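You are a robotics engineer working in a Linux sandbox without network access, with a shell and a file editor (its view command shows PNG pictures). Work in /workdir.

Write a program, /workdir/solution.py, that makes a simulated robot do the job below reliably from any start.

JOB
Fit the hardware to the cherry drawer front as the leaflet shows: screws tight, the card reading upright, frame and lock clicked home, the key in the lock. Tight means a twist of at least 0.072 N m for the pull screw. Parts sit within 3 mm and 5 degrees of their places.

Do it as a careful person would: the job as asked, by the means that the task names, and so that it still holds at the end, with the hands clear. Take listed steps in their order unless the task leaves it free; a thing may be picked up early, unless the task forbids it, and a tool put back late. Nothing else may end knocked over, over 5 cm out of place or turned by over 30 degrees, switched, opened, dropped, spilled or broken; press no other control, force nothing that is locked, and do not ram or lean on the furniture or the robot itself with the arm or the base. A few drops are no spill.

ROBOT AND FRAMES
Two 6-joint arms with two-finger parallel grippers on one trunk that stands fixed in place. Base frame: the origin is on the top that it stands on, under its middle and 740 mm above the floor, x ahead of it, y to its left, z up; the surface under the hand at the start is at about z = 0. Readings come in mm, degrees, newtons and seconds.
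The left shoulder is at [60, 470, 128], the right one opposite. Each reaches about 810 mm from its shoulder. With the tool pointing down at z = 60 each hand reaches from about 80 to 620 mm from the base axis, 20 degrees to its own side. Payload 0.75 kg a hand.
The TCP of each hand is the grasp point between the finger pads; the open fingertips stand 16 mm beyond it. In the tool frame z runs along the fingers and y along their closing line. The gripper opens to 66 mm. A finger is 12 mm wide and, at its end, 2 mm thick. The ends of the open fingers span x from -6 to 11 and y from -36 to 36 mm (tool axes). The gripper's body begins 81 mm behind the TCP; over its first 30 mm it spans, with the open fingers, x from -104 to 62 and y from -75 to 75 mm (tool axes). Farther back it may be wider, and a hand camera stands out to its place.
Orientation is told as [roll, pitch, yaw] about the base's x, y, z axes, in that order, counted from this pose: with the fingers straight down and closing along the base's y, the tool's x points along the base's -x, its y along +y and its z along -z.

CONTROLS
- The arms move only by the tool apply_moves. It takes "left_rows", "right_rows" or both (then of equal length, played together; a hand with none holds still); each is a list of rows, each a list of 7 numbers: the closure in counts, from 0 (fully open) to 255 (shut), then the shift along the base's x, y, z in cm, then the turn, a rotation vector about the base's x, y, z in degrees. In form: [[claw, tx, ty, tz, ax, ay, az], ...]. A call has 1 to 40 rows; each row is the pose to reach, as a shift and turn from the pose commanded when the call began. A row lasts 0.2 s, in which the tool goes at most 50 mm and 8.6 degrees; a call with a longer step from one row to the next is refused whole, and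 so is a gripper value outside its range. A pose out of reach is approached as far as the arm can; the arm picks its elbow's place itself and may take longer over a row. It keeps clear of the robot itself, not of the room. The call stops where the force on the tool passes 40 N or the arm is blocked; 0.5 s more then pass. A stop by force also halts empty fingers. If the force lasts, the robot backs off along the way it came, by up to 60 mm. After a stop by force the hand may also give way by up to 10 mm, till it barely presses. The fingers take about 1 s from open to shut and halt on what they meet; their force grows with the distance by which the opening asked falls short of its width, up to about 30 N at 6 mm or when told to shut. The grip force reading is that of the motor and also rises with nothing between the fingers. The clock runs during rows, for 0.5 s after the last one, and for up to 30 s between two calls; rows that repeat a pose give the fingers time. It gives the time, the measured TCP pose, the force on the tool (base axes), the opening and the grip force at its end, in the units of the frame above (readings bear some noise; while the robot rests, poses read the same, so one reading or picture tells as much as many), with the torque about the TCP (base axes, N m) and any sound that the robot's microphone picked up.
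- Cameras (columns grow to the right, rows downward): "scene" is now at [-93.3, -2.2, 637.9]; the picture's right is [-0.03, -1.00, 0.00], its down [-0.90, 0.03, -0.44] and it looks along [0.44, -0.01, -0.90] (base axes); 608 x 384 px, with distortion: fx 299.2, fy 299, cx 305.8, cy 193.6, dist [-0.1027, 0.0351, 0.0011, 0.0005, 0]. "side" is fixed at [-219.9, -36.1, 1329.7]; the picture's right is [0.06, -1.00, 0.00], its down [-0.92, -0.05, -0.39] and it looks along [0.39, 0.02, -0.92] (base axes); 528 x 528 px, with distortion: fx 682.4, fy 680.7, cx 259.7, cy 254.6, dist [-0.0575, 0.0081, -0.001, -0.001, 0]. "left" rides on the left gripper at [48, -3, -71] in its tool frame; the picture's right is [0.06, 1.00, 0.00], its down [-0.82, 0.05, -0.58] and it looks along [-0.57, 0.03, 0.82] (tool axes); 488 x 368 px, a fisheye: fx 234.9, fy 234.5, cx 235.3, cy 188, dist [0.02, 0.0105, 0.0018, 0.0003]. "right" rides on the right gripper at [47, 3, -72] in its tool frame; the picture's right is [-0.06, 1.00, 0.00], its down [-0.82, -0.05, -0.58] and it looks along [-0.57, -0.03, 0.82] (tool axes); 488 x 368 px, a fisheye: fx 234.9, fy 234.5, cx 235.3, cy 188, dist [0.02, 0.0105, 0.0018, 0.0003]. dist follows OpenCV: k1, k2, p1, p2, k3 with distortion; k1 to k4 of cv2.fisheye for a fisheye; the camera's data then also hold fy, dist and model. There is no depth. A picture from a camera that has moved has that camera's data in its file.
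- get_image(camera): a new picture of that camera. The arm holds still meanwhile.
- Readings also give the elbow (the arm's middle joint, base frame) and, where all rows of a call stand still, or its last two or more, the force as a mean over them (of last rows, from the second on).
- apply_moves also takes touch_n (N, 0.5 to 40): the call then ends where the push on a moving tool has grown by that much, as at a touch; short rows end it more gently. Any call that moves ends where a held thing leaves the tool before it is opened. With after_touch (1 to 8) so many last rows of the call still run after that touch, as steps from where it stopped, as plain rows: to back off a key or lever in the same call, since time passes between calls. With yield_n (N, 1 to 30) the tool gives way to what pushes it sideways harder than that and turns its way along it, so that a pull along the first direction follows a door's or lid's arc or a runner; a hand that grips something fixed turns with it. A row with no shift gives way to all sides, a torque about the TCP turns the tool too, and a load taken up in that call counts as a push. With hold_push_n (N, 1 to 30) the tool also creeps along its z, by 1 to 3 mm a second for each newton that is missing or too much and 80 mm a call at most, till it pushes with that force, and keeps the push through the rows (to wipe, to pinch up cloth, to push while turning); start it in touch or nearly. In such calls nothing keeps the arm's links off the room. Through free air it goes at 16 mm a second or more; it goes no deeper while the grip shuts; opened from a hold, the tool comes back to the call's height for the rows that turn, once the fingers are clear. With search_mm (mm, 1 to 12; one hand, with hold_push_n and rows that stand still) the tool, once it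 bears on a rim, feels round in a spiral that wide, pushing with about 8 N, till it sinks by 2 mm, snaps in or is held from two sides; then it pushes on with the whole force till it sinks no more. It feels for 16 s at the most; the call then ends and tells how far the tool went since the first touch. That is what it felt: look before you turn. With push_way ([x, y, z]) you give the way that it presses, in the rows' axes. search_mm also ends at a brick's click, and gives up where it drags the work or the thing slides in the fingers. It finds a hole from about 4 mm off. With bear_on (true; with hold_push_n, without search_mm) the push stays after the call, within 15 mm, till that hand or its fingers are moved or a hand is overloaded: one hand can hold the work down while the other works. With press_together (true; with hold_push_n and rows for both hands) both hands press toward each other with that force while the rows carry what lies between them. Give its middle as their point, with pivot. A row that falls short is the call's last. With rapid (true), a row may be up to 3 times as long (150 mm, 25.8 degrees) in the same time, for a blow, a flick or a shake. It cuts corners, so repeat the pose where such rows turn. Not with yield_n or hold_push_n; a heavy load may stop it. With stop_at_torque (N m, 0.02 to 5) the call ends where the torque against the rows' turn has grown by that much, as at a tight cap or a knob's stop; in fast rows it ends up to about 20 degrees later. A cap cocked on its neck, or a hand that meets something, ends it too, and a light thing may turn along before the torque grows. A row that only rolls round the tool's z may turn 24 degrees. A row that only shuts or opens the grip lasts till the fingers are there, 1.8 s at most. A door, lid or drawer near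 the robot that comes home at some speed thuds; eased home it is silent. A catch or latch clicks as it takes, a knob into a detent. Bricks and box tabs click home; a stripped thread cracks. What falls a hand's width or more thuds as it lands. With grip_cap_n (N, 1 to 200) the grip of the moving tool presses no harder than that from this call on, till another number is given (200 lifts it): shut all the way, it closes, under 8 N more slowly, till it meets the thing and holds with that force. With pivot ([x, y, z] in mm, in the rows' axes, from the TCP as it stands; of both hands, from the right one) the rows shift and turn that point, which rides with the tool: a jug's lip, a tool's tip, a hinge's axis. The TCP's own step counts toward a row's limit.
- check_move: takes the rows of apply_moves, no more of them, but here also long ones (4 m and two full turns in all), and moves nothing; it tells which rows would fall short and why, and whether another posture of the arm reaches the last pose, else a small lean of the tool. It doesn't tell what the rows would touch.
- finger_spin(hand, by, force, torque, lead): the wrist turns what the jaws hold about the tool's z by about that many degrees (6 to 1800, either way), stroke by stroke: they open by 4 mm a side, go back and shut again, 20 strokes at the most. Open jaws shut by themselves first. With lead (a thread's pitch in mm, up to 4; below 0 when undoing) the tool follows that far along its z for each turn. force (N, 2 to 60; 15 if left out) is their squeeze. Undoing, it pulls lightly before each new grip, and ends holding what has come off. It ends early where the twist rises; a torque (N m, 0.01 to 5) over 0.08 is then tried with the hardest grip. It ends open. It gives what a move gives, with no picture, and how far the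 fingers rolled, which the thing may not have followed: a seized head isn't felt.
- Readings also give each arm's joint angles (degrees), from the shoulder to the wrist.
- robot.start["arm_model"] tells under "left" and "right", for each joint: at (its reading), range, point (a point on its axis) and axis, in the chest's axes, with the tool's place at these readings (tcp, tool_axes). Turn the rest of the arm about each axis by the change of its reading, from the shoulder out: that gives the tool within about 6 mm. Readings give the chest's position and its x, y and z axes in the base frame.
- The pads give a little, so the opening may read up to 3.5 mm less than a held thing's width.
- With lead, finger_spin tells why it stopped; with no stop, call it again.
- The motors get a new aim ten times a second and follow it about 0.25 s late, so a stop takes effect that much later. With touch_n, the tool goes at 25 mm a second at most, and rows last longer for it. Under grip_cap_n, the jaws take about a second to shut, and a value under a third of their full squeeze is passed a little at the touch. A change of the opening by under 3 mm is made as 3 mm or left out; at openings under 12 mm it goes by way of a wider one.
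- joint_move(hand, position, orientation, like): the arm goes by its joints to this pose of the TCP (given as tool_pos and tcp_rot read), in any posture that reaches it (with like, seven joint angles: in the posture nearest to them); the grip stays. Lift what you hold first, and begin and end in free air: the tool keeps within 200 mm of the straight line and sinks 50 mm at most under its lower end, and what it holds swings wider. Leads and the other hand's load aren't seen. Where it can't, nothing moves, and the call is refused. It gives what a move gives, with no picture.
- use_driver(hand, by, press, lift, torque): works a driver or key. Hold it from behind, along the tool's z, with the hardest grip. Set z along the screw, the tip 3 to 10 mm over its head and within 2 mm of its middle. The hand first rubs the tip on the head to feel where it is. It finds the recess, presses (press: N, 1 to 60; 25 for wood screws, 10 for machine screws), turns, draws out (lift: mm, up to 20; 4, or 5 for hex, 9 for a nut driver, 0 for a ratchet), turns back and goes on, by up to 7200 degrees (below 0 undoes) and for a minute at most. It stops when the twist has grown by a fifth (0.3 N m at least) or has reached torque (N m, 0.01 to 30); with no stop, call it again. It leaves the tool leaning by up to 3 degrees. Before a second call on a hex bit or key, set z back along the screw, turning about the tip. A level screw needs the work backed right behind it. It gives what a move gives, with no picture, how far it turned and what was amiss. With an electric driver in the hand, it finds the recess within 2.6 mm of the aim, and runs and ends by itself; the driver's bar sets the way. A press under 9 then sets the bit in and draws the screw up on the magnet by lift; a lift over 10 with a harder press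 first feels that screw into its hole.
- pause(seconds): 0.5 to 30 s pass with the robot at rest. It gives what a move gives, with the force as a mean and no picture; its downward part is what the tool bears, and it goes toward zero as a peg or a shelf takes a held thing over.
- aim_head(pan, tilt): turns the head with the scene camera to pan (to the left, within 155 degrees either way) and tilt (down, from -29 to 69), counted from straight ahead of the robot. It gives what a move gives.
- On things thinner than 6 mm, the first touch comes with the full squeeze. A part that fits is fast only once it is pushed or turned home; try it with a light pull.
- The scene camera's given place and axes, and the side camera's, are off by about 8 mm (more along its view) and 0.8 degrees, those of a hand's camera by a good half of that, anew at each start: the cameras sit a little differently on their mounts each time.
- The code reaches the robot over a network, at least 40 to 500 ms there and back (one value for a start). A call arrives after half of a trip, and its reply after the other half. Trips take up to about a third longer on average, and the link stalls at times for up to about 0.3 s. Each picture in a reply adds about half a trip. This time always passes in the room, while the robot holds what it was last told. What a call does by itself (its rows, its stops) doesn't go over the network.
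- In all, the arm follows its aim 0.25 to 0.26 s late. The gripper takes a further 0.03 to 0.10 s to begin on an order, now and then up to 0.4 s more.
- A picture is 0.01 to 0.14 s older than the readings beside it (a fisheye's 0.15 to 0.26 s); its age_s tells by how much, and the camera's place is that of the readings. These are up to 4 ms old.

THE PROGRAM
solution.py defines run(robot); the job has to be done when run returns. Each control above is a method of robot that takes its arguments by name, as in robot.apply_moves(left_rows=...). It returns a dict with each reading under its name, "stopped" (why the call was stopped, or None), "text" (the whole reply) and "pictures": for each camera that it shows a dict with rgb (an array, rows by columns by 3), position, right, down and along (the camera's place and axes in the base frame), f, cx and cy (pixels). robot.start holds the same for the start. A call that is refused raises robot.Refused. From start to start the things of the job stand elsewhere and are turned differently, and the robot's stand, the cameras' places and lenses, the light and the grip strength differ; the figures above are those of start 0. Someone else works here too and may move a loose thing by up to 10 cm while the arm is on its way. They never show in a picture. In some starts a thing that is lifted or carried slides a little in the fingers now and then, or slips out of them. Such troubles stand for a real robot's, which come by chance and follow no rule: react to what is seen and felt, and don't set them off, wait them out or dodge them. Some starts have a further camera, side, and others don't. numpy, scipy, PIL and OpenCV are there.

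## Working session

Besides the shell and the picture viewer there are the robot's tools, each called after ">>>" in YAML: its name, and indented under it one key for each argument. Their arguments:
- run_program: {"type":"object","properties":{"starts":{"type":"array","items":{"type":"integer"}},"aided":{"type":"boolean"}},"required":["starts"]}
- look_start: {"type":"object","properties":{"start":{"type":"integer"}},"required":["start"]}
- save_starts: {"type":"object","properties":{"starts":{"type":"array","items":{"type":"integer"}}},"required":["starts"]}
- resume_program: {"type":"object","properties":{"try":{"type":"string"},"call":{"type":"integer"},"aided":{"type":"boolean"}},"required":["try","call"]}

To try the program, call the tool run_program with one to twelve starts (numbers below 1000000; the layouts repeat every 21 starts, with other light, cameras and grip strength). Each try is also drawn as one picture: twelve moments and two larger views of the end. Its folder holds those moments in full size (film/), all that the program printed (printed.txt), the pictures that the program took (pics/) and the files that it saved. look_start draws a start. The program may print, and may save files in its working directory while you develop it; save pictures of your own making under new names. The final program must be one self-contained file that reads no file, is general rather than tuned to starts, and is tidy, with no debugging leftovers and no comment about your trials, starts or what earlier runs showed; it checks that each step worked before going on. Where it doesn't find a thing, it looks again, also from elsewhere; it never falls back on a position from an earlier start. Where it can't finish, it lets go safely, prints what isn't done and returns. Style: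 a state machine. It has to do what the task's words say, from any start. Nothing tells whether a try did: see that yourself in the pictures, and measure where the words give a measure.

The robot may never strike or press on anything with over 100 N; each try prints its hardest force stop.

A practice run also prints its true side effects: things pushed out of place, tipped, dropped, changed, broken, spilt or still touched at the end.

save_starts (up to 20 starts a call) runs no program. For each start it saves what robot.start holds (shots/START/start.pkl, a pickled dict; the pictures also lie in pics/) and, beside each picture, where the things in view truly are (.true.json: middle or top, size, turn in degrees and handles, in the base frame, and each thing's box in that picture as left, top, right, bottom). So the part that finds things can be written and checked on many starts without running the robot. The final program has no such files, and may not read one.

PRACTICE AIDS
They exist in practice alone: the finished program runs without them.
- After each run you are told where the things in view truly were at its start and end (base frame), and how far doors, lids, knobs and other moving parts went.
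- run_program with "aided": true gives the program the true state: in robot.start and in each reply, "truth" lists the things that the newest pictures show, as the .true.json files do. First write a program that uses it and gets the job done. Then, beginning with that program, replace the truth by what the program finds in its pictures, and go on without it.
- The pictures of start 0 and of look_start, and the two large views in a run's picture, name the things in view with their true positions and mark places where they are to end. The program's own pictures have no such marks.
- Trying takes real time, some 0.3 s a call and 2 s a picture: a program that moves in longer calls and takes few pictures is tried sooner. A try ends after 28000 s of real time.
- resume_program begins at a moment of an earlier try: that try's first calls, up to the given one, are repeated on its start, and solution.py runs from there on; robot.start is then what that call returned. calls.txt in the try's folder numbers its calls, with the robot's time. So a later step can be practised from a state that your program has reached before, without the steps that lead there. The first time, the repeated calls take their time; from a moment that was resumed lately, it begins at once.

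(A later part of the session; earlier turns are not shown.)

```bash
cd /workdir && cat src/10_geom.py src/20_camera.py src/25_edges.py src/30_survey.py src/40_models.py src/45_parts.py src/60_turn.py
```

```text
import math

import cv2
import numpy as np
from numpy.linalg import inv, norm
from scipy.optimize import least_squares

DOWN = np.diag([-1., 1., -1.])      # tool axes with the fingers straight down


# ---------------------------------------------------------------- geometry

def rotation(vec):
    """Rotation matrix of a rotation vector in degrees."""
    return cv2.Rodrigues(np.radians(np.asarray(vec, float)))[0]


def rotvec(R):
    """Rotation vector, in degrees, of a rotation matrix."""
    axis = np.array([R[2, 1] - R[1, 2], R[0, 2] - R[2, 0], R[1, 0] - R[0, 1]]) / 2
    angle = math.atan2(norm(axis), (np.trace(R) - 1) / 2)
    return np.degrees(axis * angle / max(norm(axis), 1e-12))


def pose(R=np.eye(3), t=(0, 0, 0)):
    T = np.eye(4)
    T[:3, :3], T[:3, 3] = R, t
    return T


def shift(x=0., y=0., z=0.):
    return pose(t=(x, y, z))


def planar(x, y, yaw=0., z=0.):
    return pose(rotation((0, 0, yaw)), (x, y, z))


def hand_down(x, y, z, yaw):
    return pose(rotation((0, 0, yaw)) @ DOWN, (x, y, z))


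def apply(T, points):
    return np.asarray(points, float) @ T[:3, :3].T + T[:3, 3]


def nudged(T, x):
    """T moved in its own axes by a shift x[:3] and a rotation vector x[3:]."""
    return T @ pose(rotation(x[3:6]), x[:3])


def heading(T):
    """Yaw of a thing lying flat, or of a hand pointing down."""
    return math.degrees(math.atan2(-T[0, 1], T[1, 1]))


def wrap(angle, period=360.):
    return (angle + period / 2) % period - period / 2


def blend(A, B, f):
    return pose(rotation(f * rotvec(B[:3, :3] @ A[:3, :3].T)) @ A[:3, :3], A[:3, 3] + f * (B[:3, 3] - A[:3, 3]))


# ---------------------------------------------------------------- pictures and edge fitting

class View:
    """One picture with its lens and its pose T in the base frame."""

    def __init__(self, picture, mount=np.eye(4)):
        self.image = np.asarray(picture['rgb'], np.float32)
        u, _, vt = np.linalg.svd(np.array([picture['right'], picture['down'], picture['along']]).T)
        self.T = pose(u @ vt, picture['position']) @ mount
        self.focal = np.array([picture['f'], picture.get('fy', picture['f'])])
        self.centre = np.array([picture['cx'], picture['cy']])
        self.dist = np.array(picture.get('dist', np.zeros(5)))
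        self.fisheye = picture.get('model') == 'fisheye'
        self.hidden = np.zeros(self.image.shape[:2], np.uint8)
        if self.fisheye:
            self.hidden[:] = 1
            cv2.circle(self.hidden, tuple(int(c) for c in self.centre), int(1.12 * self.focal[0]), 0, -1)
        self.hidden[:3] = self.hidden[-3:] = self.hidden[:, :3] = self.hidden[:, -3:] = 1

    def pixels(self, T, points):
        """Pixels of points that are given in the frame T."""
        P, k = apply(inv(self.T) @ T, points), self.dist
        if self.fisheye:
            r = np.hypot(P[..., 0], P[..., 1]) + 1e-9
            angle = np.minimum(np.arctan2(r, P[..., 2]), 1.7)
            a2 = angle * angle
            gain = angle * (1 + a2 * (k[0] + a2 * (k[1] + a2 * (k[2] + a2 * k[3])))) / r
            return P[..., :2] * gain[..., None] * self.focal + self.centre
        x, y = np.moveaxis(P[..., :2] / np.maximum(P[..., 2:], 1), -1, 0)
        r2 = x * x + y * y
        gain = 1 + r2 * (k[0] + r2 * (k[1] + r2 * k[4]))
        bent = [x * gain + 2 * k[2] * x * y + k[3] * (r2 + 2 * x * x),
                y * gain + 2 * k[3] * x * y + k[2] * (r2 + 2 * y * y)]
        return np.stack(bent, -1) * self.focal + self.centre

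    def sample(self, uv, image=None, mode=cv2.INTER_CUBIC):
        """Values of the picture, or of an image of its size, at a table of pixels."""
        uv = np.clip(uv, -9, 9999).astype(np.float32)
        return cv2.remap(self.image if image is None else image, uv[..., 0], uv[..., 1], mode)

    def sees(self, uv):
        height, width = self.hidden.shape
        index = np.clip(np.round(uv), 0, (width - 1, height - 1)).astype(int)
        return self.hidden[index[..., 1], index[..., 0]] == 0

    def hide(self, T, corners, margin=3):
        """Leave out of all fits what a convex body with these corners covers."""
        corners = np.asarray(corners, float)
        f = np.linspace(0, 1, 9)[:, None, None, None]
        uv = self.pixels(T, (corners[:, None] * f + corners[None] * (1 - f)).reshape(-1, 3))
        hull = cv2.convexHull(np.round(uv).astype(np.int32))
        cv2.fillPoly(self.hidden, [hull], 1)
        cv2.polylines(self.hidden, [hull], True, 1, 2 * margin)

    def top_view(self, T, xs, ys, z):
        """The picture laid onto a level grid of the frame T (rows: xs), and where it is seen."""
        X, Y = np.meshgrid(xs, ys, indexing='ij')
        uv = self.pixels(T, np.stack([X, Y, np.full(X.shape, float(z))], -1))
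        return self.sample(uv, mode=cv2.INTER_LINEAR), self.sees(uv)


# An edge model is a table of points on outlines that run anticlockwise as seen from above:
# point (3), tangent (3), colour weights of inside less outside (3, all 0 for any step), and the side
# from which the edge is clean (INSIDE: the camera stands over its inner side).
ANY, DARK, BRIGHT, WARM = (0, 0, 0), (-.33, -.33, -.33), (.33, .33, .33), (.5, 0, -.5)
BOTH, INSIDE, OUTSIDE = 0, 1, -1


def edges(points, tangents, colour, side):
    return np.c_[points, tangents, np.tile([*colour, side], (len(points), 1))]


def line(a, b, count, colour, side=BOTH):
    a, b = np.array(a, float), np.array(b, float)
    f = (np.arange(count)[:, None] + .5) / count
    return edges(a + (b - a) * (.03 + .94 * f), np.tile((b - a) / norm(b - a), (count, 1)), colour, side)


def rectangle(x, y, z, w, h, counts, colour, side=BOTH):
    corners = [(x + a * w / 2, y + b * h / 2, z) for a, b in ((-1, -1), (1, -1), (1, 1), (-1, 1))]
    return np.vstack([line(corners[i], corners[(i + 1) % 4], counts[i % 2], colour, side) for i in range(4)])


def circle(x, y, z, r, count, colour, side=BOTH, span=(0, 360)):
    a = np.radians(span[0] + (span[1] - span[0]) * (np.arange(count) + .5) / count)
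    return edges(np.c_[x + r * np.cos(a), y + r * np.sin(a), np.full(count, z)],
                 np.c_[-np.sin(a), np.cos(a), np.zeros(count)], colour, side)


def moved(T, model):
    return np.c_[apply(T, model[:, :3]), model[:, 3:6] @ T[:3, :3].T, model[:, 6:]]


def box(xs, ys, zs):
    return np.array([(x, y, z) for x in xs for y in ys for z in zs], float)


def project(view, T, model):
    """The part of a model that is clean from this view, its pixels and their outward normals."""
    toward = (inv(T) @ view.T)[:2, 3] - model[:, :2]
    inward = toward[:, 1] * model[:, 3] - toward[:, 0] * model[:, 4]
    model = model[inward * model[:, 9] >= 0]
    uv = view.pixels(T, model[:, :3])
    along = view.pixels(T, model[:, :3] + .1 * model[:, 3:6]) - uv
    along /= norm(along, axis=1)[:, None] + 1e-9
    return model, uv, np.c_[-along[:, 1], along[:, 0]]


def contrast(steps, model):
    """Strength of colour steps (..., point, 3) as each point's weights count it."""
    weights = model[:, 6:9]
    return np.where(weights.any(1), (steps * weights).sum(-1), norm(steps, axis=-1) / 1.7)


def find_edges(view, T, model, reach):
    """Look across each model edge for the picture's edge: points, pixels found, normals, found or not."""
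    model, uv, normals = project(view, T, model)
    seen = view.sees(uv)
    model, uv, normals = model[seen], uv[seen], normals[seen]
    if not len(model):
        return model[:, :3], uv, normals, np.zeros(0, bool)
    offsets = np.arange(-reach - 1.5, reach + 1.51, .5)
    across = uv + normals * offsets[:, None, None]
    profile = sum(view.sample(across + k * normals[:, ::-1] * (1, -1)) for k in (-1, 0, 1)) / 3
    strength = contrast(profile[:-2] - profile[2:], model)
    middle = strength[1:-1]
    peaks = np.where((middle >= strength[:-2]) & (middle > strength[2:]), middle, 0)
    peaks = peaks * np.exp(-.5 * (offsets[2:-2, None] / reach) ** 2)
    i, k = peaks.argmax(0), np.arange(len(model))
    a, b, c = strength[i, k], strength[i + 1, k], strength[i + 2, k]
    found = uv + normals * (offsets[i + 2] + .25 * (a - c) / np.minimum(a - 2 * b + c, -1e-6))[:, None]
    return model[:, :3], found, normals, (peaks.max(0) > 4) & view.sees(found)


def fit(pairs, T, spread, reaches=(5, 3, 2, 1.5)):
    """Fit the pose T to (view, model) pairs; spread is how far it may be off in x, y, z and their turns.
    Returns the pose and the share of the model's visible points that lie on the picture's edges."""
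    x, prior = np.zeros(6), np.diag(1 / np.square(np.array(spread, float)))
    for reach in reaches:
        found = [(view, *find_edges(view, nudged(T, x), model, reach)) for view, model in pairs]
        good = np.concatenate([f[4] for f in found])
        if good.sum() < 6:
            return T, 0.

        def misses(x):
            return np.concatenate([((v.pixels(nudged(T, x), P) - uv) * n).sum(1) for v, P, uv, n, _ in found])[good]

        for _ in range(4):
            miss = misses(x)
            J = np.stack([(misses(x + step) - miss) / .02 for step in np.eye(6) * .02], 1)
            weights = 1 / (1 + (miss / max(reach / 4, .4)) ** 2) / max(reach / 3, .6) ** 2
            x = x - np.linalg.solve(J.T * weights @ J + prior, J.T * weights @ miss + prior @ x)
    return nudged(T, x), float((abs(misses(x)) < .9).sum() / len(good))


def spaced(limit, step):
    count = int(round(limit / step))
    return np.arange(-count, count + 1) * float(step)


def search(pairs, T, xs, ys, zs=(0,), yaws=(0,), blur=2.5):
    """Try all these shifts and turns of T, and return the one whose edges match best."""
    shifts, best = box(xs, ys, zs), (-np.inf, T)
    smooth = [cv2.GaussianBlur(view.image, (0, 0), blur) for view, _ in pairs]
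    for yaw in yaws:
        turned, score = T @ planar(0, 0, yaw), 0
        for (view, model), image in zip(pairs, smooth):
            model, _, normals = project(view, turned, model)
            uv = view.pixels(turned, model[:, :3] + shifts[:, None])
            inner, outer = (view.sample(uv + s * blur * normals, image, cv2.INTER_LINEAR) for s in (-1, 1))
            score = score + (np.tanh(contrast(inner - outer, model) / 25) * view.sees(uv)).sum(1)
        if score.max() > best[0]:
            best = (score.max(), turned @ shift(*shifts[score.argmax()]))
    return best[1]


# ---------------------------------------------------------------- finding things by colour

# Colours as log(R/B), log(R/G) and log brightness, each less that of the mat.
COLOURS = {'mat': (0, 0, 0), 'cherry': (1.11, .61, .1), 'walnut': (.73, .36, -.23), 'white': (.5, .25, .8),
           'tan': (1.07, .44, .2), 'brass': (1.6, .45, .3), 'red': (1.65, 1.2, 0), 'black': (.47, .24, -1.1)}


def frame_of(colour, z, w, h, band, x=0):
    """Four patches that surround a w by h rectangle."""
    return [(colour, .25, z, x, s * (h + band) / 2, w, band) for s in (-1, 1)] + \
           [(colour, .25, z, x + s * (w + band) / 2, 0, band, h) for s in (-1, 1)]


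# How each thing looks from above: patches of (colour, weight, height, x, y, width, depth).
LOOKS = {
    'front': [('cherry', 1, 19, 0, 0, 340, 144), ('cherry', -.08, 19, 115, 32, 18, 18)]
    + [(c, -w, *r) for c, w, *r in frame_of('cherry', 19, 340, 144, 12)],
    'board': [('walnut', 1, 16, 0, 0, 190, 240), ('white', .15, 27, 0, -26, 150, 28)]
    + [(c, -w, *r) for c, w, *r in frame_of('walnut', 16, 190, 240, 12)],
    'screws': [('tan', 1, 30, 0, 0, 50, 80), ('white', -1, 30, 0, 0, 50, 80)]
    + [(c, -w, *r) for c, w, *r in frame_of('tan', 30, 62, 92, 12)],
    'card': [('white', .6, 32, 0, -5, 76, 28), ('red', .6, 32, 0, 14, 76, 10)]
    + [(c, -w, *r) for c, w, *r in frame_of('white', 32, 80, 42, 12)],
    'driver': [('red', .3, 220, 0, 0, 36, 36), ('red', .3, 110, 0, 0, 30, 30), ('brass', .2, 180, 84, 0, 20, 20),
               ('brass', .2, 120, 84, 0, 16, 16), ('tan', .5, 70, 42, 0, 190, 70)]
    + [(c, -w / 2, *r) for c, w, *r in frame_of('red', 226, 46, 46, 12) + frame_of('tan', 70, 190, 70, 12, 42)],
}


def tint(rgb):
    logs = np.log(np.maximum(rgb, 0) + 8)
    return np.stack([logs[..., 0] - logs[..., 2], logs[..., 0] - logs[..., 1], logs.mean(-1)], -1)


def mat_tint(view):
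    """The colour of the mat in this picture: the bluest part of the working area."""
    rgb, seen = view.top_view(np.eye(4), np.arange(80, 480, 4.), np.arange(-560, 560, 4.), 0)
    tints = tint(rgb)[seen]
    return np.median(tints[tints[:, 0] < np.percentile(tints[:, 0], 35)], 0)


def colour_maps(view, mat):
    """For each known colour, how surely each pixel has it."""
    metric = np.array([[1 / .2, -.5 / .05, 0], [0, 1 / .05, 0], [0, 0, 1 / .35]])
    tints = (tint(view.image) - mat) @ metric
    far = np.stack([((tints - np.array(c) @ metric) ** 2).sum(-1) for c in COLOURS.values()])
    near = np.exp(-.5 * (far - far.min(0))).astype(np.float32)
    return dict(zip(COLOURS, near / near.sum(0)))


def spot(view, maps, patches, area=(70, 580, -520, 520), cell=4., yaws=range(-180, 180, 5)):
    """The place and turn at which these patches best match the picture, and how well."""
    xs, ys = np.arange(area[0], area[1], cell), np.arange(area[2], area[3], cell)
    X, Y = np.meshgrid(xs, ys, indexing='ij')
    layers = {}
    for colour, _, z, *_ in patches:
        uv = view.pixels(np.eye(4), np.stack([X, Y, np.full(X.shape, float(z))], -1))
        layers[colour, z] = view.sample(uv, maps[colour], cv2.INTER_LINEAR) * view.sees(uv)
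    half = int(max(math.hypot(abs(x) + w / 2, abs(y) + h / 2) for *_, x, y, w, h in patches) / cell) + 1
    grid = np.stack(np.meshgrid(*[np.arange(-half, half + 1) * cell] * 2, indexing='ij'), -1)
    best = (-np.inf, None)
    for yaw in yaws:
        local = grid @ rotation((0, 0, yaw))[:2, :2]
        kernels = dict.fromkeys(layers, 0)
        for colour, weight, z, x, y, w, h in patches:
            inside = np.clip((np.array([w, h]) / 2 - abs(local - (x, y))) / cell + .5, 0, 1).prod(-1)
            kernels[colour, z] = kernels[colour, z] + weight * inside / inside.sum()
        score = sum(cv2.filter2D(layers[k], -1, kernels[k], borderType=cv2.BORDER_CONSTANT) for k in layers)
        i, j = np.unravel_index(score.argmax(), score.shape)
        if score[i, j] > best[0]:
            best = (float(score[i, j]), planar(xs[i], ys[j], yaw))
    return best


# ---------------------------------------------------------------- shapes (mm)

TIP = 16            # the fingertips stand this far beyond the TCP
TOP = 19            # face of the drawer front; its frame has x toward the lock and y toward its top edge
PULL_ROW, CARD_ROW, LOCK_X, SCREW_X = -34, 32, 115, 60


def finger_edges(width):
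    parts = []
    for s in (-1, 1):
        y = s * (width / 2 - .06)
        near, far, outer = np.array([4.83, y, TIP]), np.array([-4.83, y, TIP]), np.array([4.83, y + s * 1.92, TIP])
        for a, b, count in ((near, far, 8), (far, far + 40 * np.array([-.369, s * .103, -1]), 20),
                            (outer + 25 * np.array([.199, s * .431, -1]), outer, 14)):
            parts.append(line(*(a, b)[::s], count, DARK))
    return np.vstack(parts)


def finger_bodies(width):
    """Corners of convex bodies that hold the fingers, in tool axes."""
    slices = ((TIP, -5, 5, 0, 2), (-14, -16, 11, 3, 15), (-45, -28, 20, 5, 38), (-75, -34, 26, 5, 55))
    rings = [[box((x0, x1), (s * (width / 2 + y0), s * (width / 2 + y1)), (z,)) for z, x0, x1, y0, y1 in slices]
             for s in (-1, 1)]
    return [np.vstack(r[i:i + 2]) for r in rings for i in range(3)]


def front_edges(fitted=()):
    """The drawer front's outline, and those of its holes and recesses that are still open."""
    parts = [rectangle(0, 0, TOP, 340.3, 144.2, (56, 20), WARM)]
    if 'plate' not in fitted:
        parts += [rectangle(0, PULL_ROW, TOP, 151.9, 30.2, (16, 6), DARK, INSIDE)]
        parts += [circle(s * SCREW_X, PULL_ROW, TOP - 1.4, 5.2, 14, DARK) for s in (-1, 1)]
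    if 'card' not in fitted:
        parts += [rectangle(0, CARD_ROW, TOP - .4, 78.1, 40, (12, 8), DARK, INSIDE)]
    if 'frame' not in fitted:
        parts += [circle(s * 47, CARD_ROW, TOP, 2.5, 10, DARK) for s in (-1, 1)]
    if 'ring' not in fitted:
        parts += [circle(LOCK_X, CARD_ROW, TOP, 15.9, 20, DARK, INSIDE)]
        parts += [circle(LOCK_X, CARD_ROW, TOP - 1.4, 9.6, 7, DARK, BOTH, (a - 50, a + 50)) for a in (0, 180)]
        parts += [line((LOCK_X + s * 4, CARD_ROW + s * 8.1, TOP - 1.4), (LOCK_X - s * 4, CARD_ROW + s * 8.1, TOP - 1.4),
                       4, DARK) for s in (-1, 1)]
    return np.vstack(parts)


class Part:
    """A piece of hardware. Its frame lies in the middle of the face that it rests on when fitted."""

    def __init__(self, rest, home, entry, width, grasp, body, outline):
        self.rest, self.home = shift(*rest), shift(*home)       # on its stand, and on the front
        self.entry = entry                                      # how far it goes into the front
        self.width = width                                      # between the fingers
        self.grasp = pose(DOWN, (grasp[0], 0, grasp[1] + TIP))  # from the fingertips' x and z
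        self.body, self.edges = box(*body), np.vstack(outline)
        self.turn = .45 if body[0][1] > 20 else 1.5             # how far it may be turned as it enters


BRASS, NOT_BRASS = (.5, .4, -.4), (-.5, -.4, .4)
PARTS = {
    'plate': Part((0, -26, 24), (0, PULL_ROW, TOP - 1.4), 1.4, 28, (-16, 0), ((-75, 75), (-14, 14), (0, 3)),
                  [rectangle(0, 0, 3, 149.7, 27.8, (30, 8), ANY, INSIDE)]
                  + [circle(s * SCREW_X, 0, 3, 5.5, 14, ANY) for s in (-1, 1)]),
    'pull': Part((0, 90, 16), (0, PULL_ROW, TOP + 1.6), 6, 11, (-8, 22), ((-70, 70), (-9, 9), (-6, 36)),
                 [circle(-SCREW_X, 0, 4, 3, 12, ANY)]
                 + [line((s * 69.5, -s * 8.5, 4), (s * 69.5, s * 8.5, 4), 8, ANY, INSIDE) for s in (-1, 1)]
                 + [line(*((-69.5, s * 8.5, 4), (-42, s * 8.5, 4))[::-s], 10, ANY, INSIDE) for s in (-1, 1)]
                 + [line(*((60, s * 8.5, 4), (69.5, s * 8.5, 4))[::-s], 4, ANY, INSIDE) for s in (-1, 1)]
                 + [line((s * 32, s * 5.5, 30.5), (-s * 32, s * 5.5, 30.5), 14, ANY) for s in (-1, 1)]),
    'frame': Part((0, 35, 16), (0, CARD_ROW, TOP), 7, 48, (0, 1.2), ((-52, 52), (-24, 24), (-7, 6)),
                  [rectangle(0, 0, 6, 102.7, 47.4, (22, 12), ANY, INSIDE),
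                   rectangle(0, 0, 6, 72, 32.4, (14, 8), ANY, OUTSIDE)]),
    'ring': Part((0, -85, 24), (LOCK_X, CARD_ROW, TOP - 1.4), 1.4, 30, (0, 1.6), ((-15, 15), (-15, 15), (0, 4)),
                 [circle(0, 0, 4, 15.05, 36, BRASS), circle(0, 0, 4, 9.8, 24, NOT_BRASS)]),
    'lock': Part((-60, -85, 22), (LOCK_X, CARD_ROW, TOP + 2.6), 18, 24, (0, -2), ((-12, 12), (-12, 12), (-18, 6)),
                 [circle(0, 0, 4.6, 12, 20, ANY, INSIDE), rectangle(0, 0, 6, 7.5, 2.5, (6, 3), DARK)]),
    'key': Part((60, -85, 3), (LOCK_X, CARD_ROW, TOP + 8.5 - 18), 18, 6, (0, 27), ((-4, 4), (-1.5, 1.5), (0, 30)),
                [line((-3.5, -1, 0), (-3.5, -1, 12), 8, ANY), line((-3.5, 1, 12), (-3.5, 1, 0), 8, ANY),
                 line((-3.5, .5, 0), (-3.5, -.5, 0), 4, ANY)]),
}


def board_edges(gone=()):
    """The hardware board's outline and those of the parts that are still on it."""
    return np.vstack([rectangle(0, 0, 16, 190, 240, (26, 32), (.4, 0, -.6), INSIDE)]
                     + [moved(part.rest, part.edges) for name, part in PARTS.items() if name not in (*gone, 'key')])


RED, PALE, STEEL = (.5, -.5, -.3), (-.2, .5, .5), (-.5, 0, .5)
SCREW_HEAD, SCREW_LENGTH = 43, 22       # top of a screw that stands in its block
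DRIVER_REST, DRIVER_TOP = shift(z=6), 220       # the driver's frame lies in its tip
DRIVER_GRASP = pose(rotation((0, 0, 90)) @ DOWN, (0, 0, 164))


def quartered(*parts):
    return np.vstack([moved(planar(0, 0, yaw), part) for yaw in (0, 90, 180, 270) for part in parts])


def block_edges(colour, x, w, h, z, counts):
    """A plain block's outline: its top's far edges and its foot's near ones."""
    return np.vstack([rectangle(x, 0, z, w, h, counts, colour, INSIDE), rectangle(x, 0, 0, w, h, counts, colour, OUTSIDE)])


def head_edges(y):
    return circle(0, y, SCREW_HEAD - .8, 4.4, 14, STEEL)


SCREW_BLOCK = block_edges(WARM, 0, 50, 80, 30, (14, 18))
STAND = block_edges(WARM, 42, 190, 70, 70, (30, 12))
DRIVER_CAP = quartered(line((1.25, -1.25, 220), (5.25, -1.25, 220), 3, PALE), line((5.25, -1.25, 220), (5.25, 1.25, 220), 2, PALE),
                       line((5.25, 1.25, 220), (1.25, 1.25, 220), 3, PALE),
                       line((20.75, -16, 216.6), (20.75, 16, 216.6), 10, RED, INSIDE))
DRIVER_FACE = np.vstack([line(*((s * 20, -19.6, z), (s * 20, -19.6, z + 58))[::s], 14, RED) for s in (-1, 1) for z in (94, 152)]
                        + [line((x, -18.4, 88), (x + 7, -18.4, 88), 5, RED) for x in (-12, 5)])
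DRIVER_BODY = box((-21, 21), (-21, 21), (86, 220))


# ---------------------------------------------------------------- planning the front's turn

# Footprints (x, y, width, depth) of what stands round the front.
FOOTPRINTS = {'board': (0, 0, 190, 240), 'screws': (0, 0, 50, 80), 'card': (0, 0, 80, 60), 'driver': (42, 0, 190, 70)}
TRUNK_RADIUS = 62
PUSH_POINTS = {'left': (-110, 78), 'right': (95, -78)}      # where the fingers push, in the front's frame


def on_front(states, point):
    """Where a point of the front lies for front states (..., [x, y, yaw])."""
    c, s = np.cos(np.radians(states[..., 2])), np.sin(np.radians(states[..., 2]))
    return states[..., :2] + np.stack([c * point[0] - s * point[1], s * point[0] + c * point[1]], -1)


def overreach(states, left, right):
    """How far the worst of the front's working points lies beyond easy reach of the arm that serves it."""
    needs = ((left, (LOCK_X, CARD_ROW), 555), (left, (0, PULL_ROW), 550), (right, (0, CARD_ROW), 560),
             (right, (SCREW_X, PULL_ROW), 500), (right, (-SCREW_X, PULL_ROW), 500))
    return np.max([norm(on_front(states, p) - arm.shoulder, axis=-1) - limit for arm, p, limit in needs], 0)


def plan_turn(places, left, right):
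    """The best way to swing the front's lock end forward between two fingers that push its long sides.
    While it turns they can also shift it sideways. Returns its states [x, y, yaw] along the way."""
    start = np.array([*places['front'][:2, 3], heading(places['front'])])
    rim = [apply(places[name], rectangle(x, y, 0, w, h, (w // 14, h // 14), ANY)[:, :3])
           for name, (x, y, w, h) in FOOTPRINTS.items() if name in places]
    rim = np.vstack(rim + [circle(0, 0, 0, TRUNK_RADIUS, 16, ANY)[:, :3]])[:, :2]
    drifts = np.repeat(box(*[spaced(100, 25)] * 3), 6, axis=1)
    best = (np.inf, None)
    for goal in np.arange(max(start[2] + 6, -24), max(start[2] + 7, 13), 6):
        yaws = np.linspace(start[2], goal, 19)
        sideways = np.radians((yaws[1:] + yaws[:-1]) / 2)
        steps = drifts[..., None] * np.c_[-np.sin(sideways), np.cos(sideways)] * np.radians(yaws[1] - yaws[0])
        centres = start[:2] + np.cumsum(np.concatenate([0 * steps[:, :1], steps], 1), 1)
        states = np.concatenate([centres, np.broadcast_to(yaws[:, None], (len(centres), 19, 1))], -1)
        away = rim - centres[:, :, None]
        c, s = np.cos(np.radians(yaws))[:, None], np.sin(np.radians(yaws))[:, None]
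        gap = np.maximum(abs(c * away[..., 0] + s * away[..., 1]) - 170, abs(c * away[..., 1] - s * away[..., 0]) - 72)
        hands = {arm: on_front(states, PUSH_POINTS[arm.side]) for arm in (left, right)}
        cost = (overreach(states[:, -1], left, right) + .5 * np.maximum(14 - gap.min(-1), 0).sum(-1)
                + .02 * abs(drifts).mean(-1)
                + sum(np.maximum(norm(p - arm.shoulder, axis=-1) - 570, 0).max(-1) for arm, p in hands.items())
                + np.maximum(115 - norm(hands[right] - places['driver'][:2, 3], axis=-1), 0).max(-1))
        if cost.min() < best[0]:
            best = (cost.min(), states[cost.argmin()])
    return best[1]
```

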